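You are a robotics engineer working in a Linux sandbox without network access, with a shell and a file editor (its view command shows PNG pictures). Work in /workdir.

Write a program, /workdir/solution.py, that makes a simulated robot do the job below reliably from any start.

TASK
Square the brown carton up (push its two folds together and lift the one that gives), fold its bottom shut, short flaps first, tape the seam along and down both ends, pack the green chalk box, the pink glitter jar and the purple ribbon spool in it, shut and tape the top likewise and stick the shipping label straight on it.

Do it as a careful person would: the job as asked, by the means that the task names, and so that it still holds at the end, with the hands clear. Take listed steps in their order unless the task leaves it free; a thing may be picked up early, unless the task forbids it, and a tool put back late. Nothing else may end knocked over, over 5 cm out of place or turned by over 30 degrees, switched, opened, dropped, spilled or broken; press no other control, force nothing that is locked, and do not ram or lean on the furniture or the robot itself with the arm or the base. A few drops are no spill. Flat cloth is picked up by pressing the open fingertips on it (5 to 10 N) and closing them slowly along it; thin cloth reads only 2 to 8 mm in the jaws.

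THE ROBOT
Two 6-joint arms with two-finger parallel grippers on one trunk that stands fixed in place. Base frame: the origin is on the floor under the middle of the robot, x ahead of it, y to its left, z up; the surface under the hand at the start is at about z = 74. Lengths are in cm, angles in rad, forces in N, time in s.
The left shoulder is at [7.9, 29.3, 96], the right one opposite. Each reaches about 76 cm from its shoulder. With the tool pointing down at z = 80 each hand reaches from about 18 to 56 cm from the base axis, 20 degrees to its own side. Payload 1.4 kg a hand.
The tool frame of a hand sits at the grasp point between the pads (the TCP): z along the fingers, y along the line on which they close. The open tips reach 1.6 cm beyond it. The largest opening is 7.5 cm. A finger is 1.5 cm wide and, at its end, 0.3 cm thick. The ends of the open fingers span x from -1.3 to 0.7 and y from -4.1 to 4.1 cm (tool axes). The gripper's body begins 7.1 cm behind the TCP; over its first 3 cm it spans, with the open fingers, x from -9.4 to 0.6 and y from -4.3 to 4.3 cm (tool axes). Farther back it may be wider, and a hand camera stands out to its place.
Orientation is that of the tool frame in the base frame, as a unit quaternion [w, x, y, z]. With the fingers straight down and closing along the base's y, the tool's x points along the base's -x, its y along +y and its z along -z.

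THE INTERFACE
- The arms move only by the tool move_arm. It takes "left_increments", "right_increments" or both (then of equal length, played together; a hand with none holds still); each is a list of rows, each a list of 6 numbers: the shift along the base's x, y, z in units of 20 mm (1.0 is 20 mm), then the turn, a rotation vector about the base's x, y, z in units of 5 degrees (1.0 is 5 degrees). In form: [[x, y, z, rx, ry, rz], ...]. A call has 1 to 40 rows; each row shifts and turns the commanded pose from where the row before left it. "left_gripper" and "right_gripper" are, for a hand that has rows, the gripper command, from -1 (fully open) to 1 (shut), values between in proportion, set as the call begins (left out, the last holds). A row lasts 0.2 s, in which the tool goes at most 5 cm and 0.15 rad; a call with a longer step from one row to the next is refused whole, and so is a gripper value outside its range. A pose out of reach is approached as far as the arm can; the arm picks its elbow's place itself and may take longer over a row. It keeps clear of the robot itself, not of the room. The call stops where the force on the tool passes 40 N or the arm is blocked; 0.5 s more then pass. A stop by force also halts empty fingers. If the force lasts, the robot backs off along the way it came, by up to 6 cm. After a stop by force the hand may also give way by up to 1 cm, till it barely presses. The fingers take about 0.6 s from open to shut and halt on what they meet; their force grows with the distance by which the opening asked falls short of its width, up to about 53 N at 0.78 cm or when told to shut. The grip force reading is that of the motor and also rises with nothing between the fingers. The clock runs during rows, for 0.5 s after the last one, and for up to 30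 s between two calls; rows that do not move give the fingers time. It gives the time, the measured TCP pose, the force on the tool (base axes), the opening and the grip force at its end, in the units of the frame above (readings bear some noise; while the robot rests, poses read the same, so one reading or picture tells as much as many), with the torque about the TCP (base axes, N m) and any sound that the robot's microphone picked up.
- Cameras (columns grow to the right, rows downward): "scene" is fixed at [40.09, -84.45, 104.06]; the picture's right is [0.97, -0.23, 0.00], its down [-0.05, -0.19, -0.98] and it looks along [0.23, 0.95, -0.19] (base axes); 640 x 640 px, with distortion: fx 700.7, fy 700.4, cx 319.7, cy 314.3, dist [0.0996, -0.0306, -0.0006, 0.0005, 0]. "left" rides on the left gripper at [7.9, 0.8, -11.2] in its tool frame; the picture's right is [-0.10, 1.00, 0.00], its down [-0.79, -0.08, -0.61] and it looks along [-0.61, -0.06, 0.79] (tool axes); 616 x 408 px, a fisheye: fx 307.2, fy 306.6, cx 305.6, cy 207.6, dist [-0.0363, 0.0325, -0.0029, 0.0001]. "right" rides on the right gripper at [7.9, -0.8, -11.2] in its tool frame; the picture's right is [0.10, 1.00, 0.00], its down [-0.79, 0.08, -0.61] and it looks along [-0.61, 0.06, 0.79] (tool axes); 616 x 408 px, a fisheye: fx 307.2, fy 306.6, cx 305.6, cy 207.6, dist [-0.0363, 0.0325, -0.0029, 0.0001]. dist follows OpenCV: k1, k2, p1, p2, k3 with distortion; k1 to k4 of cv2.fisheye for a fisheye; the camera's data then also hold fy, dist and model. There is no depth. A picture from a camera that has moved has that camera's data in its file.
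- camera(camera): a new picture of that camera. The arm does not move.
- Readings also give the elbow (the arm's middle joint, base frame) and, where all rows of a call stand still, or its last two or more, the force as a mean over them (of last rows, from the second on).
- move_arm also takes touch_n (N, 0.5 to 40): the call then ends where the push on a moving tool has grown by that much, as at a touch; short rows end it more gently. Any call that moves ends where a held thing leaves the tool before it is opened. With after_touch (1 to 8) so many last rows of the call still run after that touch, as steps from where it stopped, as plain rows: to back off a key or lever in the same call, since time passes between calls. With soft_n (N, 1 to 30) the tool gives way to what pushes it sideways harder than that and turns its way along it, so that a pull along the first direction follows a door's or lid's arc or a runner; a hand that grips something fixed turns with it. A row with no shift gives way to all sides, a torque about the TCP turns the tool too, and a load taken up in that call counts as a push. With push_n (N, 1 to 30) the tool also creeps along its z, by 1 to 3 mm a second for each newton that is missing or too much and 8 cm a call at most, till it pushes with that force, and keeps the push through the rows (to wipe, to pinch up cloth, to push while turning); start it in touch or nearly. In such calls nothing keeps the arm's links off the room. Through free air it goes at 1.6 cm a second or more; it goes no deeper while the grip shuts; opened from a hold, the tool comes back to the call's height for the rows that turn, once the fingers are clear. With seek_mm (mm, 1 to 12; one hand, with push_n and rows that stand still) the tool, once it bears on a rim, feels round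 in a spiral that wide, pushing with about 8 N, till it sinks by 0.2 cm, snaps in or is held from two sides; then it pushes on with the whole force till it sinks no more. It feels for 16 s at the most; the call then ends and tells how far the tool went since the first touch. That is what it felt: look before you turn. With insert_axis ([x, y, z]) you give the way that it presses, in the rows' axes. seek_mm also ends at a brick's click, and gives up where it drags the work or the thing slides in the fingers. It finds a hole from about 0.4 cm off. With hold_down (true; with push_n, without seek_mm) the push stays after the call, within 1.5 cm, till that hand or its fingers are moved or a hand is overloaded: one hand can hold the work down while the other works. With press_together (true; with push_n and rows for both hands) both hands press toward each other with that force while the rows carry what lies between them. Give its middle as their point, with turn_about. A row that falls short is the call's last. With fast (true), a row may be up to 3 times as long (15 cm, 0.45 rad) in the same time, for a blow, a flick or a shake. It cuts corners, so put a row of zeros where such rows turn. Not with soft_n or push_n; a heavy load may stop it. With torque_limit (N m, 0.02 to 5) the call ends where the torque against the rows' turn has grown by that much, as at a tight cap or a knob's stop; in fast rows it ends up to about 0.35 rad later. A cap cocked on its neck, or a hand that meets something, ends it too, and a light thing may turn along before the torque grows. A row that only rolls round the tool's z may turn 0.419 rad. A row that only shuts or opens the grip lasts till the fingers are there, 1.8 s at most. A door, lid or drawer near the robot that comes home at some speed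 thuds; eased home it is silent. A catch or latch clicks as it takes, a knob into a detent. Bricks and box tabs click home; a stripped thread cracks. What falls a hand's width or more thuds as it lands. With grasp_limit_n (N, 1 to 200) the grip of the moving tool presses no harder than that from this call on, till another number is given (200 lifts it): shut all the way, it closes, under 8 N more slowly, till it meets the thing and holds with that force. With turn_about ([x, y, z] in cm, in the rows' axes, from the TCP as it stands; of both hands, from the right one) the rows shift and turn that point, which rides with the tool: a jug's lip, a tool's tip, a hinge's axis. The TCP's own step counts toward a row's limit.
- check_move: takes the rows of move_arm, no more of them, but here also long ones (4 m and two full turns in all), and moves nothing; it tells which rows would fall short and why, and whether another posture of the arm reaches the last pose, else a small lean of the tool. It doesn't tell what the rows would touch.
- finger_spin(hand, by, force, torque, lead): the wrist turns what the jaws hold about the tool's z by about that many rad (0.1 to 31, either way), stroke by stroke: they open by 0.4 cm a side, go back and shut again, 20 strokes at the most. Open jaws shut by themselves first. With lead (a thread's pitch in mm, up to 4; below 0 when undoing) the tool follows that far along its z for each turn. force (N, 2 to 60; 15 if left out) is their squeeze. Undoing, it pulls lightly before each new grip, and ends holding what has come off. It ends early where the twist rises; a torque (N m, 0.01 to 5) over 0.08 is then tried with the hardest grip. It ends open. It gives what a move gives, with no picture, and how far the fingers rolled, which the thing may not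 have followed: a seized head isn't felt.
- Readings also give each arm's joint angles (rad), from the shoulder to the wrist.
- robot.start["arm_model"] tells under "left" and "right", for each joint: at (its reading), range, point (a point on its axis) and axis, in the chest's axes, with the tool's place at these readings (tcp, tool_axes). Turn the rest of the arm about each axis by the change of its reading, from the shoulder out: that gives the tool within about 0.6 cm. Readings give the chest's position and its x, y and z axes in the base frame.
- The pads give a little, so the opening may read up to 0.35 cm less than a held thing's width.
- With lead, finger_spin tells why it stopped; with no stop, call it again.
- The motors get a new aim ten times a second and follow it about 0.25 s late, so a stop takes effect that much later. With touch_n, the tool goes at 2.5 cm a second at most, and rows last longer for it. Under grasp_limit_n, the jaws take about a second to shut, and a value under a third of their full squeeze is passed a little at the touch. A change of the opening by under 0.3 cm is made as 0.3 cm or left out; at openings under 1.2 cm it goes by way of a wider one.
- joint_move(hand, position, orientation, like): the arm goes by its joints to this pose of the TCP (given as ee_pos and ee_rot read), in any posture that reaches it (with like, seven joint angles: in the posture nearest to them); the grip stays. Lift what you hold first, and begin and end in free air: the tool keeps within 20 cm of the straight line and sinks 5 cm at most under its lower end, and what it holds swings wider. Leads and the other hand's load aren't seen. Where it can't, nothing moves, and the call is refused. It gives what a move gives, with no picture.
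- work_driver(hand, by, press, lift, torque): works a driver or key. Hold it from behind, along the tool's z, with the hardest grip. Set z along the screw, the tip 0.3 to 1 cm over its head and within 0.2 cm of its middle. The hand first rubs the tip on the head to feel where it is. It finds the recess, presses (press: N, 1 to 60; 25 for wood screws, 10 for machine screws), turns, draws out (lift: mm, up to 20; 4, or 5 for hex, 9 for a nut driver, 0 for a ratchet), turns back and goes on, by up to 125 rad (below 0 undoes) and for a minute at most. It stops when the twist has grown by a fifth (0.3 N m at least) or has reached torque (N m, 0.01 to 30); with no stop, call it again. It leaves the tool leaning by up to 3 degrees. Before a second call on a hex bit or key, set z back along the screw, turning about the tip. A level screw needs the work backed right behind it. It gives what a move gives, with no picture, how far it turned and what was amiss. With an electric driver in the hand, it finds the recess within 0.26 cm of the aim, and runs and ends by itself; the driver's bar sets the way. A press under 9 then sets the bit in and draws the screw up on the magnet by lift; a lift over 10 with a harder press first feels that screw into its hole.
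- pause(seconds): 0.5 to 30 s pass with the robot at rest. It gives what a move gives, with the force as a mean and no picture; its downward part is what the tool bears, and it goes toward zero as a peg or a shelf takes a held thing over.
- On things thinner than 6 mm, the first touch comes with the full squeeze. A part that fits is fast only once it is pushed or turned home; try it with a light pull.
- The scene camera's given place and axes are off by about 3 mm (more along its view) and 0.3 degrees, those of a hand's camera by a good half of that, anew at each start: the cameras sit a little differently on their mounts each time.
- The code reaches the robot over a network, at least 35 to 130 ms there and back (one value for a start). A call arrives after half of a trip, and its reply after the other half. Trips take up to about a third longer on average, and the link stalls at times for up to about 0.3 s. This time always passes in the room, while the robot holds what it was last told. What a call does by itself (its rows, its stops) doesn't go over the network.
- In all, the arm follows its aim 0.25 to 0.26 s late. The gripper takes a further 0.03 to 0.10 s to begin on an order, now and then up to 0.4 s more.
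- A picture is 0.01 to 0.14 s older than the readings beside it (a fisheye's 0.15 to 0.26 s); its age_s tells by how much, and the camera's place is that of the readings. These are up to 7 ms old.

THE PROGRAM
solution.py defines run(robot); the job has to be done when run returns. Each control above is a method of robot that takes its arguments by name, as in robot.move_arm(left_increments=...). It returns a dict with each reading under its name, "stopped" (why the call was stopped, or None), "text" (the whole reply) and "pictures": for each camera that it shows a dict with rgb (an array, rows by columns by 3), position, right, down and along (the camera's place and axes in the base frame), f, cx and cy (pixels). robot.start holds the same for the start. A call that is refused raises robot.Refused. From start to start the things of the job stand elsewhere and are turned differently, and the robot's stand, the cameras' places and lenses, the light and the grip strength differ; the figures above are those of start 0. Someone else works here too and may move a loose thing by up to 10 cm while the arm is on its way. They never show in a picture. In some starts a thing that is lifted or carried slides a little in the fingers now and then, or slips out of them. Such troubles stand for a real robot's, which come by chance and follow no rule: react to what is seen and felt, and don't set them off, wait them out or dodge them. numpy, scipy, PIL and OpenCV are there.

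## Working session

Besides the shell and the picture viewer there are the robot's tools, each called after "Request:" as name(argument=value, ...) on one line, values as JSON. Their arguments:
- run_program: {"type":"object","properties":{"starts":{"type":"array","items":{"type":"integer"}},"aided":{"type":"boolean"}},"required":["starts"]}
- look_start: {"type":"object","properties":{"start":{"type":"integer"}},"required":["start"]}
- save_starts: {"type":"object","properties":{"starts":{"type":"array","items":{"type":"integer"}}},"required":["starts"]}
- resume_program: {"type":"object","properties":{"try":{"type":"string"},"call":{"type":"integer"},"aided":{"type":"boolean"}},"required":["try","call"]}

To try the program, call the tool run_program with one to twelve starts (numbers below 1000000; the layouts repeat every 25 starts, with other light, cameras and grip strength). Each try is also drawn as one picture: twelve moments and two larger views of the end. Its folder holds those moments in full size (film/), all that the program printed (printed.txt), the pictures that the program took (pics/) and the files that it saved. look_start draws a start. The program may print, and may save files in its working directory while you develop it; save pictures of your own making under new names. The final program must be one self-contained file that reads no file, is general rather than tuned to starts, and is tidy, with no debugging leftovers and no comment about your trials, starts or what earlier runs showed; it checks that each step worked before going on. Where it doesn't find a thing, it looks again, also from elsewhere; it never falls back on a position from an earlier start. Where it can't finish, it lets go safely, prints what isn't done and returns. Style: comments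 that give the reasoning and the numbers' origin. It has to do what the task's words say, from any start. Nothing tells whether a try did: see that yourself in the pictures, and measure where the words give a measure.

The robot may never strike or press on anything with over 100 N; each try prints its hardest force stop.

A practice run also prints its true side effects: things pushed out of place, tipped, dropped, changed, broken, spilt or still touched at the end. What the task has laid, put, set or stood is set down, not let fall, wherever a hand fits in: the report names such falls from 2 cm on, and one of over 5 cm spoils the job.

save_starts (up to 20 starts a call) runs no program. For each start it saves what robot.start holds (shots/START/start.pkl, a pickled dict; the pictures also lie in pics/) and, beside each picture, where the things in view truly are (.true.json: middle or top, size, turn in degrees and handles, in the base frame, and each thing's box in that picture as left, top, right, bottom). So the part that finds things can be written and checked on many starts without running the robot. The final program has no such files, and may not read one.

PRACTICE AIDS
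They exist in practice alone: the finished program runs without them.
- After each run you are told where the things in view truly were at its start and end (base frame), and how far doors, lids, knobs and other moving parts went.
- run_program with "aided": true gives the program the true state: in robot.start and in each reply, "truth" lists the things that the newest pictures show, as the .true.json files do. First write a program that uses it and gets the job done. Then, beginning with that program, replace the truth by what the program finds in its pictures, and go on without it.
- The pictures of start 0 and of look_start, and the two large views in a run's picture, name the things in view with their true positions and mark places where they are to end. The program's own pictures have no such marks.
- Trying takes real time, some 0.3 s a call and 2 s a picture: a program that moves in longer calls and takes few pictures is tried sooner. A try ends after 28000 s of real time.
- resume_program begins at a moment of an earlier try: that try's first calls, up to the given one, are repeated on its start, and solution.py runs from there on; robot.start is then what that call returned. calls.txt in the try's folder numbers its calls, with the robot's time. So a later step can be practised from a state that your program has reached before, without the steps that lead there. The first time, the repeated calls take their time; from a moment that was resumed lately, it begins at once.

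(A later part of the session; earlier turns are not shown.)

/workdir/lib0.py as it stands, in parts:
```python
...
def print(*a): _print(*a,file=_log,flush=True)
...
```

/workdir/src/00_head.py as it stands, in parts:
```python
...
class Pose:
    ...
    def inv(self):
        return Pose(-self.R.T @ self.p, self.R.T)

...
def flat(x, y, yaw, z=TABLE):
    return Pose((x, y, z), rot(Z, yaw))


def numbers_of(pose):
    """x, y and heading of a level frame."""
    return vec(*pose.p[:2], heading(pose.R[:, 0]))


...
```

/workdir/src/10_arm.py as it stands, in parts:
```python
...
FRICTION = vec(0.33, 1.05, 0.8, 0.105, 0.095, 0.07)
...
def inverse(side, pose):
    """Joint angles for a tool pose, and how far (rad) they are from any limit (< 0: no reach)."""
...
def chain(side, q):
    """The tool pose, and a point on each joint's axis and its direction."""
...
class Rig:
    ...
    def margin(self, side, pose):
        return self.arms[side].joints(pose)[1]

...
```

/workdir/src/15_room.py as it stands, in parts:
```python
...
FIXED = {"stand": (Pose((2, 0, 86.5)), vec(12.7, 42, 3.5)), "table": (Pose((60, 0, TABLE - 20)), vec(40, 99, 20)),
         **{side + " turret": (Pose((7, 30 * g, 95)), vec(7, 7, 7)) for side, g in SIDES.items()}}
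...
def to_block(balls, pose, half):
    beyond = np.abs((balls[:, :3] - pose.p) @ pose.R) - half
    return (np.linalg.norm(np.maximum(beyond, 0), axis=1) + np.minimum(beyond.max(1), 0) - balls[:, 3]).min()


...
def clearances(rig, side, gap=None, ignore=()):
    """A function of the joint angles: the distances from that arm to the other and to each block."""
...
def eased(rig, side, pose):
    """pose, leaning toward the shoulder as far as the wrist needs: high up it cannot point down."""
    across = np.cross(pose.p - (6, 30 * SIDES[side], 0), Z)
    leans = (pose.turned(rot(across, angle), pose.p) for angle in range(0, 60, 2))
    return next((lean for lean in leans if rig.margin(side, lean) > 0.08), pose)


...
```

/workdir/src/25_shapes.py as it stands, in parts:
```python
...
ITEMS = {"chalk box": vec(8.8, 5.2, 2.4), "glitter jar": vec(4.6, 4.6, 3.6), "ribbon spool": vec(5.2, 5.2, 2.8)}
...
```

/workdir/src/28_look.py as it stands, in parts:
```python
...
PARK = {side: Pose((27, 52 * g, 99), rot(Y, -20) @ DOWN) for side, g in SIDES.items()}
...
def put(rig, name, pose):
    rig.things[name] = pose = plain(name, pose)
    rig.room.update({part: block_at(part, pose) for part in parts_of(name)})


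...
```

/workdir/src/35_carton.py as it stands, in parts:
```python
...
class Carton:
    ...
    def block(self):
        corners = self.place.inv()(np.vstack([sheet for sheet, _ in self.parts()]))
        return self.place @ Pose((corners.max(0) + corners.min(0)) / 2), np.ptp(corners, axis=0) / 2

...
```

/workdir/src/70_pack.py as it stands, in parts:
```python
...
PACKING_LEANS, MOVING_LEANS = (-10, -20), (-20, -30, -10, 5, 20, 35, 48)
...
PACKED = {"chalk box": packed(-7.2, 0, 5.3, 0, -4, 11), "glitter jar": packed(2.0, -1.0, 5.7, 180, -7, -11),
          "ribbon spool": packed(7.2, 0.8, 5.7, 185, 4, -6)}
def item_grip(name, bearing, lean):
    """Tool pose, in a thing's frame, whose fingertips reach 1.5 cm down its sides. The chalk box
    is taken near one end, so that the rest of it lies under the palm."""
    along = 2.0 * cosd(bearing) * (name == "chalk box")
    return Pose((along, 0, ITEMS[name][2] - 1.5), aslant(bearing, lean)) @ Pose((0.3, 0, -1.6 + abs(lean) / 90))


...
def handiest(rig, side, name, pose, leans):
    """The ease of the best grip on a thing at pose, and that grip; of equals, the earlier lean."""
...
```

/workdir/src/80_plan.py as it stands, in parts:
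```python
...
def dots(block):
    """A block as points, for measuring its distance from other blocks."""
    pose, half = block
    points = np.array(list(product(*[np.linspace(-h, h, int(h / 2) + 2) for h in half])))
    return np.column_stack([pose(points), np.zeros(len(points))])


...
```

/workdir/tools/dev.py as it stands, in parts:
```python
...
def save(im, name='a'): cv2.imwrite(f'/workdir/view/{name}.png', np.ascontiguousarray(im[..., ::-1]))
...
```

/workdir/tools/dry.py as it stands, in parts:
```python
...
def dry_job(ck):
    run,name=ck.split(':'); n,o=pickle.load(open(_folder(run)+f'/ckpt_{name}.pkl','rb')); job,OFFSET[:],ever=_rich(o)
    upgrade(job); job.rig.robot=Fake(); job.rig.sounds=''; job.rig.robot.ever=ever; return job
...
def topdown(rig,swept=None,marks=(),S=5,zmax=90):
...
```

```bash
cd /workdir; cat > /tmp/t.py <<'E'
exec(open('/workdir/tools/dry.py').read())
job=dry_job('095_start100:7'); rig=job.rig
print({k:numbers_of(v) for k,v in rig.things.items()}, numbers_of(job.packing), numbers_of(job.carton.place))
for place in (job.packing, flat(35.8,-3.9,59)):
    job.carton.place=place; rig.room['carton']=job.carton.block(); print(rig.room['carton'][1])
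    for name in ITEMS:
        print(name,to_block(dots(rig.room['carton']),*rig.room[name]),to_block(job.swept,*rig.room[name]),[round(handiest(rig,'left',name,rig.things[name],L)[0],2) for L in (PACKING_LEANS,MOVING_LEANS)],round(handiest(rig,'right',name,rig.things[name],MOVING_LEANS)[0],2))
name='chalk box'
for lean in MOVING_LEANS:
    for b in (0,180):
        tool=rig.things[name]@item_grip(name,b,lean); d=clearances(rig,'left',7.5,(name,'table','other arm')); names=['ahead','arm']+[n for n in {**FIXED,**rig.room} if n not in (name,'table')]
        D=np.minimum(d(inverse('left',tool)[0]),d(inverse('left',eased(rig,'left',tool+6*Z))[0]))
        print(lean,b,round(rig.margin('left',tool),2),names[D.argmin()],round(D.min(),1))
save(topdown(rig,job.swept))
E
python3 /tmp/t.py; sed -n '/===== 7/,/===== 8/p' runs/095_start114/log.txt | cut -c1-200;  sed -n '/===== 7/,/===== 8/p' runs/095_start124/log.txt | cut -c1-200
```

```text
{'flat carton': array([ 45.3, -21.9,  75.7]), 'table': array([ 63.3, -15.9,   1. ]), 'leaflet': array([ 75.9, -15.8,   2.6]), 'feeder': array([57.9, 18.5,  2.1]), 'gun': array([ 59., -69.,  12.]), 'chalk box': array([ 37.9,  12.6, -19.5]), 'ribbon spool': array([49.3, 13. ,  0. ]), 'glitter jar': array([41.2, 25.6,  0. ])} [36. -4. 60.] [ 45.8 -13.2 139.8]
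[10.4  7.3  8.6]
chalk box 2.138531535201801 2.1445861933738724 [-1.0, -1.0] -1.0
glitter jar 15.194830089783729 13.343032367396972 [1.5, 1.5] 1.5
ribbon spool 7.580984908177966 4.1919275719951195 [np.float64(-0.12), 1.5] -1.0
[10.4  7.3  8.6]
chalk box 2.020471440964808 2.1445861933738724 [-1.0, -1.0] -1.0
glitter jar 15.075680217392444 13.343032367396972 [1.5, 1.5] 1.5
ribbon spool 7.649203125692045 4.1919275719951195 [np.float64(-0.05), 1.5] -1.0
-20 0 -0.91 carton -1.6
-20 180 0.42 carton -1.4
-30 0 -0.91 carton -1.8
-30 180 0.14 carton -1.2
-10 0 -0.92 carton -1.4
-10 180 0.68 carton -1.6
5 0 -0.94 carton -1.5
5 180 1.0 carton -1.5
20 0 -0.97 carton -1.6
20 180 0.8 carton -1.6
35 0 -1.0 carton -1.6
35 180 0.51 carton -1.8
48 0 -1.03 carton -1.2
48 180 0.32 carton -1.1
===== 7 pack it
  confirm [-0.   0.1  0.8] 0.98 0.98
  #426 SEE 36.4 -4.3 50.7 S sh 1 (0 0 0 0) q 0.95 | err 0.3 0.1 -0.1 -1 wall 89.0 B -,90,90,90 T 0,0,0,0
  hover 429 chalk box [0. 0. 1.] 0.72
      err 0.2 0.4 yaw 0.5
  sees chalk box [ 29.5  10.1 100.4] 0.73 2
TROUBLE the chalk box is out of reach ['pack_item:take_item(rig, "left", name, PACKING_LEA', 'take_item:grip = close_in(rig, side, name, choose,', 'close_in:grip = choose(rig.things[name])', 'choose:r
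  #446 SEE 36.4 -4.2 50.5 S sh 2 (0 0 0 0) q 0.96 | err 0.2 0.0 -0.0 -1 wall 89.0 B 90,90,90,90 T 0,0,0,0
  hover 449 chalk box [-0.5  0.3 -0.5] 0.92
      err -0.6 -0.4 yaw 0.9
  STOP 454 stopped in row 6 (left hand): the force on the tool passed its limit at 40 N (the readings are from after the stop); the commanded pose is n
TROUBLE stopped in row 6 (left hand): the force on the tool passed its limit at 40 N (the readings are from after the stop); the commanded pose is now the mea ['clear_item:grip = take_item(rig, side, 
  #464 SEE 36.4 -4.2 50.3 S sh 2 (0 0 0 0) q 0.96 | err 0.2 -0.0 -0.0 -1 wall 89.0 B 90,90,90,90 T 0,0,0,0
  hover 467 chalk box [-0.   0.  -0.2] 0.92
      err -0.6 -0.4 yaw 0.7
  hover 473 chalk box [-0.2 -0.1  0.3] 0.94
      err -0.8 -0.4 yaw 0.9
#475 chalk box l tip 29.3 11.1 74.6 lag 0.3 -0.1 0.2 (0 0 0) F (-2 2 3) g 5.17
    chalk box in box 6.6 14.3 1.2 tilt 0 in hand -1.2 0.4 1.7
  moves chalk box left [29.4  9.3 99.9] [32. 22. 80.] 3
  hover 486 chalk box [ 0.5  0.2 -0.8] 0.72
      err -0.5 -0.3 yaw 1.2
  hover 492 chalk box [-0.2 -0.1 -0.3] 0.83
      err -0.7 -0.2 yaw 0.9
#494 chalk box l tip 32.6 24.5 74.7 lag 0.2 0.0 -0.1 (0 0 0) F (-4 2 1) g 5.17
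    chalk box in box 18.0 20.3 1.2 tilt 0 in hand -1.6 0.4 0.9
  confirm [-0.   0.2  0.6] 0.96 0.96
#502 in l tip 31.7 -10.0 78.2 lag -0.0 -0.0 0.5 (0 0 0) F (0 -1 1) g 5.17
  #502  box 36.5 -4.0 79.2 yaw 50 z (0 0 10) wall 89.0 B 90,-,90,90 T 0,0,0,0
    chalk box in box -5.4 0.1 4.6 tilt 5 in hand -2.3 0.2 0.7
    chalk box in box -5.4 0.1 1.9 tilt 0 in hand -5.8 1.6 19.1
  #509 SEE 36.5 -3.9 50.7 S sh -0 (0 5 0 0) q 0.95 | err -0.1 -0.0 -0.0 -1 wall 89.0 B 90,90,90,90 T 0,0,0,0
  hover 512 glitter jar [-0.8  0.8  0. ] 0.35
      err 1.2 -0.3 
  hover 518 glitter jar [ 0.9 -0.4  0. ] 0.49
      err 0.3 -0.5 
#520 glitter jar l tip 32.1 32.4 76.0 lag 0.2 -0.0 0.0 (0 0 0) F (-3 1 2) g 4.5
    glitter jar in box 25.5 26.9 1.8 tilt 0 in hand -0.5 0.6 1.8
  confirm [-0.   0.1  0.1] 0.95 0.94
#528 in l tip 39.0 -3.0 78.2 lag 0.1 -0.1 0.1 (0 0 0) F (-1 0 1) g 4.5
  #528  box 36.5 -4.0 79.2 yaw 50 z (0 0 10) wall 89.0 B -,90,90,90 T 0,0,0,0
    glitter jar in box 2.7 -1.2 4.0 tilt 8 in hand 0.2 -0.0 1.9
    glitter jar in box 2.5 -1.4 2.4 tilt 8 in hand -3.4 -2.3 19.2
  #535 SEE 36.3 -4.1 50.6 S sh 2 (0 0 0 0) q 0.92 | err 0.2 -0.1 -0.1 -1 wall 89.0 B -,90,90,90 T 0,0,0,0
  hover 538 ribbon spool [-0.1 -0.3  0. ] 0.65
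      err -0.4 -0.6 
  hover 544 ribbon spool [ 0.2 -0.2  0. ] 0.59
      err -0.6 -0.4 
#546 ribbon spool l tip 40.2 31.9 75.3 lag 0.0 0.2 0.1 (0 0 0) F (-2 1 1) g 5.08
    ribbon spool in box 30.0 20.0 1.4 tilt 0 in hand -0.0 0.5 1.5
  confirm [ 0.1  0.4 -0.2] 0.94 0.94
#552 in l tip 40.5 2.1 78.1 lag 0.3 0.0 -0.0 (0 0 0) F (-1 -1 0) g 5.08
  #552  box 36.5 -4.0 79.2 yaw 50 z (0 0 10) wall 89.0 B 90,90,90,90 T 0,-,0,0
    ribbon spool in box 7.2 0.9 4.2 tilt 5 in hand -0.1 -0.0 1.5
    ribbon spool in box 7.2 0.9 2.2 tilt 0 in hand -2.0 -0.7 18.9
  #559 SEE 36.3 -4.1 50.6 S sh 2 (0 0 0 0) q 0.91 | err 0.2 -0.1 -0.1 -1 wall 89.0 B -,90,90,90 T 0,0,0,0
CKPT 8 559 1056.8
===== 8 fold its top
===== 7 pack it
  confirm [-0.3  0.3 -0.8] 0.95 0.93
  #440 SEE 36.8 -1.6 49.4 S sh -3 (0 0 15 0) q 0.94 | err -0.3 0.6 -0.1 1 wall 87.4 B -,90,90,90 T 0,0,0,0
  hover 443 chalk box [-0.2 -0.1  0.2] 0.75
      err -0.4 0.5 yaw -0.8
  hover 449 chalk box [0.2 0.  0.1] 0.81
      err -0.5 0.6 yaw -0.7
#451 chalk box l tip 40.7 25.9 74.7 lag -0.1 -0.1 -0.1 (0 0 0) F (-6 1 2) g 5.17
    chalk box in box 23.0 12.3 1.2 tilt 0 in hand -1.7 -0.6 0.8
  STOP 452 stopped in row 3 (left hand): the held thing left the tool; the commanded pose is now the measured one
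TROUBLE stopped in row 3 (left hand): the held thing left the tool; the commanded pose is now the measured one ['pack_item:take_item(rig, "left", name, PACKING_LEA', 'take_item:rise(rig, side, 6)', 'r
  #459 SEE 36.8 -1.5 48.5 S sh -1 (0 0 -5 0) q 0.89 | err -0.3 0.5 -0.1 2 wall 87.4 B -,90,90,- T 0,0,0,0
  hover 462 chalk box [-0.6 -0.1  0.4] 0.74
      err -0.3 0.5 yaw -0.4
  hover 467 chalk box [ 0.2  0.  -0.9] 0.8
      err -0.5 0.5 yaw -1.2
#469 chalk box l tip 40.8 26.0 74.7 lag 0.3 -0.0 -0.1 (0 0 0) F (-5 2 0) g 5.17
    chalk box in box 23.3 12.4 1.1 tilt 0 in hand -1.5 -0.4 0.9
  confirm [-0.4  0.2  2.4] 0.93 0.91
#474 in l tip 31.9 -6.8 77.4 lag 0.0 0.3 -0.3 (1 0 0) F (0 0 1) g 5.17
  #474  box 36.2 -1.4 79.2 yaw 51 z (0 0 10) wall 87.4 B -,-,-,90 T 0,0,0,0
    chalk box in box -5.0 0.2 3.6 tilt 5 in hand -1.9 0.4 1.0
    chalk box in box -5.0 0.3 1.9 tilt 0 in hand -5.1 1.7 18.4
  #481 SEE 36.7 -1.6 48.6 S sh -5 (0 0 -5 0) q 0.89 | err -0.2 0.5 -0.1 2 wall 87.4 B 90,90,90,- T 0,0,0,0
  hover 484 glitter jar [ 0.  -0.7  0. ] 0.49
      err 0.4 -0.6 
  hover 487 glitter jar [ 0.  -0.2  0. ] 0.48
      err 0.6 -0.7 
#489 glitter jar l tip 52.3 23.0 76.0 lag 0.3 0.1 -0.0 (0 0 0) F (3 0 1) g 4.49
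    glitter jar in box 29.5 3.8 1.8 tilt 0 in hand -0.8 0.7 1.7
  confirm [-1.  -0.5  2.3] 0.93 0.91
#495 in l tip 39.0 -0.7 78.4 lag -0.0 -0.0 0.3 (-1 0 0) F (0 -1 2) g 4.49
  #495  box 36.2 -1.4 79.2 yaw 51 z (0 0 10) wall 87.4 B -,-,-,- T 0,0,0,0
    glitter jar in box 1.6 -1.2 4.1 tilt 8 in hand -0.9 -0.6 1.7
    glitter jar in box 1.5 -1.4 2.4 tilt 3 in hand -4.6 -2.7 18.9
  #502 SEE 36.8 -1.5 48.9 S sh -3 (0 0 -5 0) q 0.85 | err -0.3 0.5 -0.1 2 wall 87.4 B 90,-,-,90 T 0,0,0,0
  hover 505 ribbon spool [-0.3 -0.4  0. ] 0.66
      err -0.2 -0.6 
  hover 511 ribbon spool [ 0.  -0.2  0. ] 0.57
      err -0.1 -0.8 
#513 ribbon spool l tip 35.8 16.3 75.3 lag 0.3 0.1 0.0 (0 0 0) F (0 0 0) g 5.07
    ribbon spool in box 13.4 12.0 1.4 tilt 0 in hand 0.1 0.6 1.5
  confirm [-0.8 -0.2  2. ] 0.93 0.91
#521 in l tip 41.0 4.4 78.3 lag 0.1 -0.2 0.2 (0 0 0) F (0 0 2) g 5.07
  #521  box 36.2 -1.4 79.2 yaw 51 z (0 0 10) wall 87.4 B -,-,-,90 T 0,0,0,0
    ribbon spool in box 7.4 0.6 4.5 tilt 4 in hand -0.2 -0.7 1.4
    ribbon spool in box 7.3 0.5 2.2 tilt 0 in hand -2.5 -1.6 19.2
  #528 SEE 36.7 -1.5 49.8 S sh -3 (0 0 0 0) q 0.85 | err -0.3 0.4 -0.1 1 wall 87.4 B 90,-,90,90 T 0,0,0,0
CKPT 8 528 1089.1
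===== 8 fold its top
```

```bash
cd /workdir; sed -n 1,125p src/10_arm.py; grep -h -B3 -A3 "force on the tool" runs/095_start100/log.txt | cut -c1-260; grep -l "force on the tool" runs/0[89]*/log.txt
```

```text
# ---------------------------------------------------------------- the arms
# Link lengths and joint ranges are those of robot.start["arm_model"], reduced to
# the six joints that move: turret, shoulder, elbow, wrist pitch, wrist swing, roll.

UPPER, FORE, FORE_BEND = 26.4, np.hypot(24.5, 6.0), np.arctan2(6.0, 24.5)
WRIST, HAND, HAND_SIDE = 7.4, 16.63, 4.4
LOW = vec(-2.583, -1.536, 0.035, -1.536, 0.035, -2.059)
HIGH = vec(3.019, 2.059, 3.054, 1.536, 3.107, 2.059)
AHEAD = np.array([[0, 0, 1.0], [0, 1, 0], [-1, 0, 0]])  # the tool with a straight wrist
# The servos act as springs (N m/rad: force reading against lag) with dry friction
# (N m: lag at rest times stiffness). Both are fed forward.
STIFFNESS = vec(80, 80, 80, 10, 10, 10)
FRICTION = vec(0.33, 1.05, 0.8, 0.105, 0.095, 0.07)
# Beyond the encoders the links bend (rad per N m) and have a little play (rad).
BENDING = np.radians([0.1, 0.11, 0.06, 0.45, 0.45, 0.45])
PLAY = np.radians([0.16, 0.04, 0.04, 0.03, 0.07, 0.0])
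CAMERA = vec(7.9, 0, -11.2)  # about where a hand's camera sits in the tool frame


def inverse(side, pose):
    """Joint angles for a tool pose, and how far (rad) they are from any limit (< 0: no reach)."""
    g, R = SIDES[side], pose.R
    w = pose.p - HAND * R[:, 2] - HAND_SIDE * R[:, 0] - (6, 30 * g, 96)
    turret = np.arctan2(w[1], w[0])
    c, s = np.cos(turret), np.sin(turret)
    M = np.array([[c, s, 0], [-s, c, 0], [0, 0, 1]]) @ R @ AHEAD.T
    swing, roll = np.arcsin(np.clip(M[1, 0], -1, 1)), np.arctan2(-M[1, 2], M[1, 1])
    pitch = (np.arctan2(-M[2, 0], M[0, 0]) + np.pi / 2) % (2 * np.pi) - np.pi / 2
    r, h = np.hypot(w[0], w[1]) - 2 - WRIST * np.cos(pitch), w[2] + WRIST * np.sin(pitch)
    span = np.hypot(r, h)
    bend = np.arccos(np.clip((span ** 2 - UPPER ** 2 - FORE ** 2) / (2 * UPPER * FORE), -1, 1))
    shoulder = np.arctan2(r, h) - np.arctan2(FORE * np.sin(bend), UPPER + FORE * np.cos(bend))
    elbow = bend + FORE_BEND
    q = vec(-g * turret, shoulder, elbow, pitch + np.pi / 2 - shoulder - elbow,
            np.pi / 2 + g * swing, -g * roll)
    return q, min((q - LOW).min(), (HIGH - q).min(), (UPPER + FORE - span) / 10)


def chain(side, q):
    """The tool pose, and a point on each joint's axis and its direction."""
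    g = SIDES[side]
    out, across = vec(np.cos(q[0]), -g * np.sin(q[0]), 0), vec(g * np.sin(q[0]), np.cos(q[0]), 0)
    base = vec(6, 30 * g, 96)
    shoulder = base + 2 * out
    elbow = shoulder + UPPER * (np.sin(q[1]) * out + np.cos(q[1]) * Z)
    lean = q[1] + q[2] - FORE_BEND
    wrist = elbow + FORE * (np.sin(lean) * out + np.cos(lean) * Z)
    lean = q[1] + q[2] + q[3]
    ahead = np.sin(lean) * out + np.cos(lean) * Z
    up = np.cross(ahead, across)
    hub = wrist + WRIST * ahead
    z = np.sin(q[4]) * ahead - g * np.cos(q[4]) * across
    y0 = np.cross(up, z)
    x, y = -np.cos(q[5]) * up - g * np.sin(q[5]) * y0, np.cos(q[5]) * y0 - g * np.sin(q[5]) * up
    pose = Pose(hub + HAND * z + HAND_SIDE * x, np.column_stack([x, y, z]))
    return (pose, np.array([base, shoulder, elbow, wrist, hub, hub]),
            np.array([-g * Z, across, across, across, g * up, -g * z]))


def forward(side, q):
    return chain(side, q)[0]


def torques(side, q, force, point):
    """Joint torques (N m) of a force (N, base axes) at a point of the tool (tool frame)."""
    pose, points, directions = chain(side, q)
    return (np.cross(pose(point) - points, force) * directions).sum(1) / 100


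def own_weight(side, q):
    """Joint torques of the arm's own weight; rough masses, as they only scale BENDING."""
    pose, points, directions = chain(side, q)
    places = [points[1:3].mean(0), points[2:4].mean(0), points[3:5].mean(0), points[4],
              points[4] + 7 * pose.R[:, 2]]
    total = np.zeros(6)
    for carried_by, mass, place in zip((2, 3, 4, 4, 6), (1.4, 1.0, 0.45, 0.35, 0.75), places):
        moment = (np.cross(place - points, -9.81 * mass * Z) * directions).sum(1) / 100
        total[:carried_by] += moment[:carried_by]
    return total


class Arm:
    """One arm: what it is told, where it is meant to be, and how its readings err."""

    def __init__(self, side):
        self.side = side
        self.error = np.zeros(15)  # joint zeros (rad), hand mount (cm, rad), arm's foot (cm)
        self.told, self.sure = None, True  # the robot's commanded pose, and whether it is known for certain
        self.aim = None  # where the tool is truly meant to be
        self.read = None  # joint readings at the last reply
        self.way = np.zeros(6)  # way in which each joint last went, -1 to 1
        self.trim = np.zeros(6)  # what settling has added to the joint commands
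        self.weight, self.weight_at = 0.0, np.zeros(3)  # N, and its place in the tool frame
        self.holds = None  # the name of what the hand carries, and the grip on it
        self.held = np.zeros((0, 4))  # balls (tool frame) round that
        self.push, self.push_at = np.zeros(3), TIP  # force that the tool is to exert

    def empty(self):
        self.holds, self.held, self.weight, self.push_at = None, np.zeros((0, 4)), 0.0, TIP

    def load(self, q, push):
        return (torques(self.side, q, -self.weight * Z, self.weight_at)
                - torques(self.side, q, push, self.push_at))

    def flex(self, q, push):
        return BENDING * (own_weight(self.side, q) + self.load(q, push)) - PLAY * self.way

    def true_pose(self, q, flex, error=None):
        e = self.error if error is None else error
        return forward(self.side, q + e[:6] + flex) @ Pose(e[6:9], exp(e[9:12])) + e[12:]

    def where(self):
        return self.true_pose(self.read, self.flex(self.read, self.push))

    def joints(self, pose, push=None):
        """The readings at which the tool is truly at pose, and their margin to the limits."""
        e = self.error
        q, margin = inverse(self.side, (pose + -e[12:]) @ Pose(e[6:9], exp(e[9:12])).inv())
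        reach = margin if q[2] < FORE_BEND + 0.6 else 1.0
        q = q - e[:6] - self.flex(q, self.push if push is None else push)
        return q, min(reach, (q - LOW).min(), (HIGH - q).min())

    def command(self, q, push):
  #68 flat [48.9 -9.3  2.9] err [ 0.  -0.1  1.7] 2
  sees flat carton [ 45.1 -21.   12.2] 0.92 3
  #83 flat [ 45.4 -21.1  11.9] err [ 0.3 -0.1  1.5] 2
  STOP 91 stopped in row 8 (left hand): the force on the tool passed its limit at 40 N (the readings are from after the stop); the commanded pose is n
TROUBLE stopped in row 8 (left hand): the force on the tool passed its limit at 40 N (the readings are from after the stop); the commanded pose is now the mea ['drag_flat:move(way[1:], rest=2)', 'move:rig.play({side: [path[k * len(path) // c']
  catch up 97 left False [-0.7  0.1 -0.7] [-0.6  1.6 -0.4]
  sees flat carton [ 46.4 -21.3  22.4] 0.92 3
  #104 flat [ 46.7 -21.3  22. ] err [0.2 0.  1.6] 2
runs/088_start100/log.txt
runs/088_start101/log.txt
runs/088_start106/log.txt
runs/088_start107/log.txt
runs/088_start109/log.txt
runs/095_start100/log.txt
runs/095_start114/log.txt
```

```bash
cd /workdir; cat src/38_square.py; grep -h -A1 "force on the tool" runs/088*/log.txt | grep TROUBLE | cut -c150-330; sed -n '/===== 2/,/===== 3/p' runs/095_start100/log.txt | grep "flat \[" 
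```

```text
# ---------------------------------------------------------------- squaring

def measure_flat(rig):
    """The flat carton's place, to a millimetre or two, from its outline in both hands' pictures."""
    carton = rig.things["flat carton"]
    views = [view for side in SIDES for view in islice(outlooks(rig, side, carton.p, (32, 40, 48), through=["flat carton"]), 1)]
    if not recognise(rig, views + [rig.look("scene")], "flat carton"):
        find(rig, "flat carton", "right")
    carton = rig.things["flat carton"]
    matches = [(view, match) for view in views if (match := match_flat(view, carton))]
    if matches:
        def misses(numbers):
            return np.concatenate([((view.project(flat(*numbers)(points)) - pixels) * normals).sum(1) for view, (points, pixels, normals) in matches])

        put(rig, "flat carton", flat(*least_squares(misses, numbers_of(carton)).x))
    showflat(rig, len(matches))  # DEV
    return rig.things["flat carton"]


def confirm_flat(rig):
    carton = rig.things["flat carton"]
    if not alike(refine([rig.look("scene")], "flat carton", [carton])[0], carton, 2.5, 8):
        raise Trouble("the flat carton has been moved")


def sliding_way(now, goal):
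    """The flat carton is first shifted, then turned on the spot."""
    shifted = Pose(goal.p, now.R)
    return [a.toward(b, t) for a, b in ((now, shifted), (shifted, goal)) for t in (0.25, 0.5, 0.75, 1)]


def drag_flat(rig, goal):
    """Presses fingertips on the flat carton, where they grip better than the table does, and slides
    it toward goal. One hand shifts it; it takes two, far apart, to turn it, by 40 degrees at a time."""
    now = rig.things["flat carton"]
    if np.linalg.norm(goal.p - now.p) > 4:
        goal, spots = Pose(goal.p, now.R), [{"right": vec(x, y, 0.6)} for x, y in ((0, 0), (7, 0), (-7, 0), (0, 6), (0, -6))]
    else:
        goal = Pose(goal.p, rot(Z, np.clip(heading(now.R.T @ goal.R[:, 0]), -40, 40)) @ now.R)
        spots = [{side: vec(g * x, g * y, 0.6) for side, g in SIDES.items()}
                 for x, y in product((-14, -8, 8, 14), (-9, 0, 9)) if (now.R @ (x, y, 0))[1] > 7]
    way = [now.toward(goal, t) for t in np.linspace(0, 1, 5)]

    def grips_at(side, spot):
        """The eight easiest ways to touch a spot: their ease, the grip, and the arm's balls along the way."""
        grips = [(min(1.2, ease(rig, side, [pose @ grip for pose in way[::2]], 0, ("flat carton", "table"))) - lean / 100, grip)
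                 for lean in (0, 15, 30, 45) for grip in (tip_at(spot, aslant(bearing, lean)) for bearing in range(0, 360, 30))]
        return [(score, grip, [arm_balls(side, inverse(side, pose @ grip)[0], hand_balls(0)) for pose in way[::2]])
                for score, grip in sorted(grips, key=lambda option: -option[0])[:8]]

    def merit(hands):
        scores, grips, balls = zip(*hands)
        lever = np.linalg.norm(grips[0](TIP)[:2])
        if len(hands) == 1:
            return scores[0] - 0.02 * lever
        return min(*scores, min(map(to_balls, *balls)) - 1.5) + 0.06 * lever

    for side in SIDES:
        park(rig, side)
    hands = max((hands for option in spots for hands in product(*(grips_at(*spot) for spot in option.items()))), key=merit)
    grips = {side: grip for side, (_, grip, _) in zip(spots[0], hands)}

    def move(poses, up=0.0, speed=1.0, **options):
        paths = {side: rig.line(side, *[pose @ grip + up * Z for pose in poses], speed=speed, spin=0.06) for side, grip in grips.items()}
        count = max(map(len, paths.values()))
        rig.play({side: [path[k * len(path) // count] for k in range(count)] for side, path in paths.items()}, **options)

    for side, grip in grips.items():
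        travel(rig, side, eased(rig, side, now @ grip + 4 * Z), gap=0)
    confirm_flat(rig)
    move([now], speed=0.7)
    move([now] * 3, pushes=dict.fromkeys(grips, -4.5 * Z))
    put(rig, "flat carton", goal)
    move(way[1:], rest=2)
    # The soft arms end about 1 cm short, which is made up for.
    goal += -np.mean([rig.lag(side) for side in grips], 0).clip(-1.5, 1.5) * (1, 1, 0)
    move([goal], rest=2)
    move([goal] * 2, pushes=dict.fromkeys(grips, NO_PUSH))
    move([goal], 4)


FOLD = 17.35  # from the flat carton's middle to the middle of a fingertip that touches a fold


def fold_tool(side, x, z):
    """Fingertips at a fold, in the flat carton's frame: the hand slants away from the carton, one
    finger above the other, so that the raised fold lodges between their tips."""
    g = SIDES[side]
    return tip_at(vec(x, 0, z), rot(Z, 10 * g) @ axes(vec(-g, 0, -1), x=Y))


def rising_fold(angle, x=-FOLD, z=0.0):
    """The right hand where the raised fold is when the short walls (14 cm) stand at that angle."""
    return fold_tool("right", x + 14 * (1 - cosd(angle)), z + 14 * sind(angle))


def square_up(rig):
    """The left hand backs the low fold; the right pushes the other toward it and lifts it. Returns
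    the carton as it should then lie."""
    flat_carton = rig.things["flat carton"]
    u = flat_carton.R[:, 0]

    def both(x, z, **options):
        rig.play({side: rig.line(side, flat_carton @ fold_tool(side, x[side], z[side]), speed=0.4) for side in SIDES}, **options)

    def tips():
        return {side: flat_carton.inv()(rig.where(side)(TIP)) for side in SIDES}

    def arc(first, last, force, sink, backed=True):
        angles = np.linspace(first, last, int(abs(last - first) / 4) + 2)[1:]
        path = [flat_carton @ rising_fold(a, x["right"] + (a > 90), floor["right"] - sink) for a in angles]
        rig.play({"right": path, "left": [rig.aim("left")]}, pushes={"right": force, "left": backed * (-(force @ u) * u - 2 * Z)})
        st(rig, f"arc {last}"); angles_(rig)  # DEV

    x = {side: g * (FOLD + 0.9) for side, g in SIDES.items()}
    for side, gap in (("left", 0), ("right", 0.7)):
        travel(rig, side, flat_carton @ fold_tool(side, x[side], 3.5), gap=gap)
    both(x, dict.fromkeys(SIDES, 2.0))
    rig.settle(*SIDES)
    confirm_flat(rig)
    # The table gives the tips' true height. The right one then slides the carton against the left,
    # just clear of the table: pressed on it, it would jam, and any higher ride up onto the card.
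    z = dict.fromkeys(SIDES, -0.8)
    both(x, z, pushes={"left": -2 * Z})
    floor = {side: tip[2] for side, tip in tips().items()}
    st(rig, "table"); note(tips())  # DEV
    z["right"] = floor["right"] + 0.1
    both(x, z, rest=1)
    x["right"] = tips()["left"][0] - 2 * FOLD + 0.4
    both(x, z, rest=1)
    st(rig, "touch"); note(tips())  # DEV
    if any(tip[2] > floor[side] + 0.4 for side, tip in tips().items()):
        raise Trouble("a fingertip rides on the carton")
    z["right"] = floor["right"] - 0.5
    both(x, z, rest=1)
    touching = tips()
    # The folds give from about 12 N on, and need 10 N till the walls stand at 40 degrees.
    rig.play({side: [rig.aim(side)] * 5 for side in SIDES}, pushes={"left": -16 * u - 3 * Z, "right": 15 * u - Z}, rest=2)
    st(rig, "push"); note(tips())  # DEV
    x = {side: tip[0] for side, tip in touching.items()}
    for first, last, force in ((0, 10, 16), (10, 22, 15), (22, 40, 10), (40, 60, 4), (60, 90, 2)):
        arc(first, last, force * unit(u * (20 + 14 * cosd(last)) - Z * 14 * sind(last)), 0.5 + min(1, last / 60))
        if np.linalg.norm(rig.lag("right")) > 4.5:
            raise Trouble("the carton did not open")
    # Creases spring back by two fifths, so the walls are bent on to 135 degrees and held there.
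    # For that the right fingers straddle the fold and press down, and the left hand makes way.
    rig.go("right", flat_carton @ rising_fold(90, x["right"] + 1, floor["right"] + 0.3), gap=3.5, speed=0.5, rest=1)
    arc(90, 91, u - 8 * Z, 0.9)
    arc(91, 102, u - 10 * Z, 0.9)
    rig.go("left", rig.aim("left") + (4 * u + Z), push=NO_PUSH)
    rig.go("left", rig.aim("left") + (4 * u + 9 * Z))
    arc(102, 124, -7 * Z, 0.9, backed=False)
    rig.robot.pause(seconds=30)
    arc(124, 85, NO_PUSH, 0.9, backed=False)
    rig.shift("right", 4 * Z - 4 * u)
    del rig.room["flat carton"]
    return Carton(flat_carton @ Pose((x["left"] - 10.6, 0, 0)))
ow the me ['square_up:both(x, down, pushes={"left": -16 * u - ', 'both:rig.play({side: rig.line(side, flat_cart']
ow the me ['square_up:both(x, down, pushes={"left": -2 * Z})', 'both:rig.play({side: rig.line(side, flat_cart']
ow the me ['square_up:both(x, down, pushes={"left": -16 * u - ', 'both:rig.play({side: rig.line(side, flat_cart']
ow the me ['square_up:both(x, down, pushes={"left": -16 * u - ', 'both:rig.play({side: rig.line(side, flat_cart']
ow the me ['square_up:both(x, down, pushes={"left": -16 * u - ', 'both:rig.play({side: rig.line(side, flat_cart']
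ow the me ['square_up:both(x, down)', 'both:rig.play({side: rig.line(side, flat_cart']
  #68 flat [48.9 -9.3  2.9] err [ 0.  -0.1  1.7] 2
  #83 flat [ 45.4 -21.1  11.9] err [ 0.3 -0.1  1.5] 2
  #104 flat [ 46.7 -21.3  22. ] err [0.2 0.  1.6] 2
  #120 flat [ 49.1 -21.9  43.3] err [ 0.1 -0.1  1.6] 2
  #135 flat [ 46.3 -21.8  45.9] err [ 0.2 -0.3  1.3] 2
  #151 flat [ 45.3 -21.9  75.7] err [ 0.1 -0.2  1.9] 2
```

```bash
cd /workdir; cat > /tmp/t.py <<'E'
exec(open('/workdir/tools/dry.py').read())
np.set_printoptions(precision=2)
def phantom(side,q):
    pose,points,d=chain(side,q); J=np.vstack([np.cross(d,pose.p-points).T/100,d.T]); return np.linalg.norm(np.linalg.inv(J.T)[:3]*FRICTION,axis=0).sum()
job=dry_job('095_start114:7'); rig=job.rig
job.carton.place=flat(36.4,-4.2,50.5); rig.room['carton']=job.carton.block()
name='chalk box'; put(rig,name,flat(29.4,9.5,100))
s,g=handiest(rig,'left',name,rig.things[name],MOVING_LEANS); tool=rig.things[name]@g
print(s,tool.p,tool.R[:,2])
for up in (6,2.5,0):
    q,m=inverse('left',eased(rig,'left',tool+up*Z)); print(up,q,m,phantom('left',q),clearances(rig,'left',7.5)(q))
print(list({**FIXED,**rig.room}))
for p in (PARK['left'],job.packing@PACKED['chalk box']): print(phantom('left',inverse('left',p)[0]))
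E
python3 /tmp/t.py; sed -n 447,460p runs/095_start114/calls.txt; grep -i "force\|Could" runs/095_start114/printed.txt | cut -c1-400
```

```text
1.5 [28.89 12.4  75.72] [ 0.1  -0.56 -0.82]
6 [ 0.49  0.07  2.52  0.14  1.1  -0.8 ] 0.5378882364451818 11.047102159634273 [12.88 14.86  7.4   6.2   6.85 31.62 40.44 20.68 17.64  3.98  8.27 13.11  1.91 60.36]
2.5 [ 0.49  0.21  2.56 -0.04  1.1  -0.8 ] 0.48920245095748927 11.263564086881154 [12.88 14.95  7.41  2.7   6.56 31.62 39.64 20.06 16.93  0.99  5.33 11.08  1.91 59.8 ]
0 [ 0.49  0.32  2.59 -0.17  1.1  -0.8 ] 0.4688992058108199 11.36624392607189 [12.88 15.24  7.84  0.2   6.51 31.73 38.89 19.95 16.55  0.6   3.65 10.05  1.91 59.53]
['stand', 'table', 'left turret', 'right turret', 'leaflet', 'feeder', 'label', 'chalk box', 'glitter jar', 'ribbon spool', 'carton', 'gun']
10.372444598503257
10.879329439423831
447 877.0 s move_arm
448 879.5 s move_arm
449 879.5 s camera
450 880.5 s move_arm
451 881.5 s move_arm
452 882.4 s move_arm
453 883.4 s move_arm
454 885.1 s move_arm
455 886.0 s move_arm
456 887.2 s move_arm
457 888.5 s move_arm
458 889.7 s move_arm
459 893.4 s move_arm
460 897.5 s move_arm
Could not pack it: the chalk box is out of reach
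Could not pack it: stopped in row 6 (left hand): the force on the tool passed its limit at 40 N (the readings are from after the stop); the commanded pose is now the measured one
```

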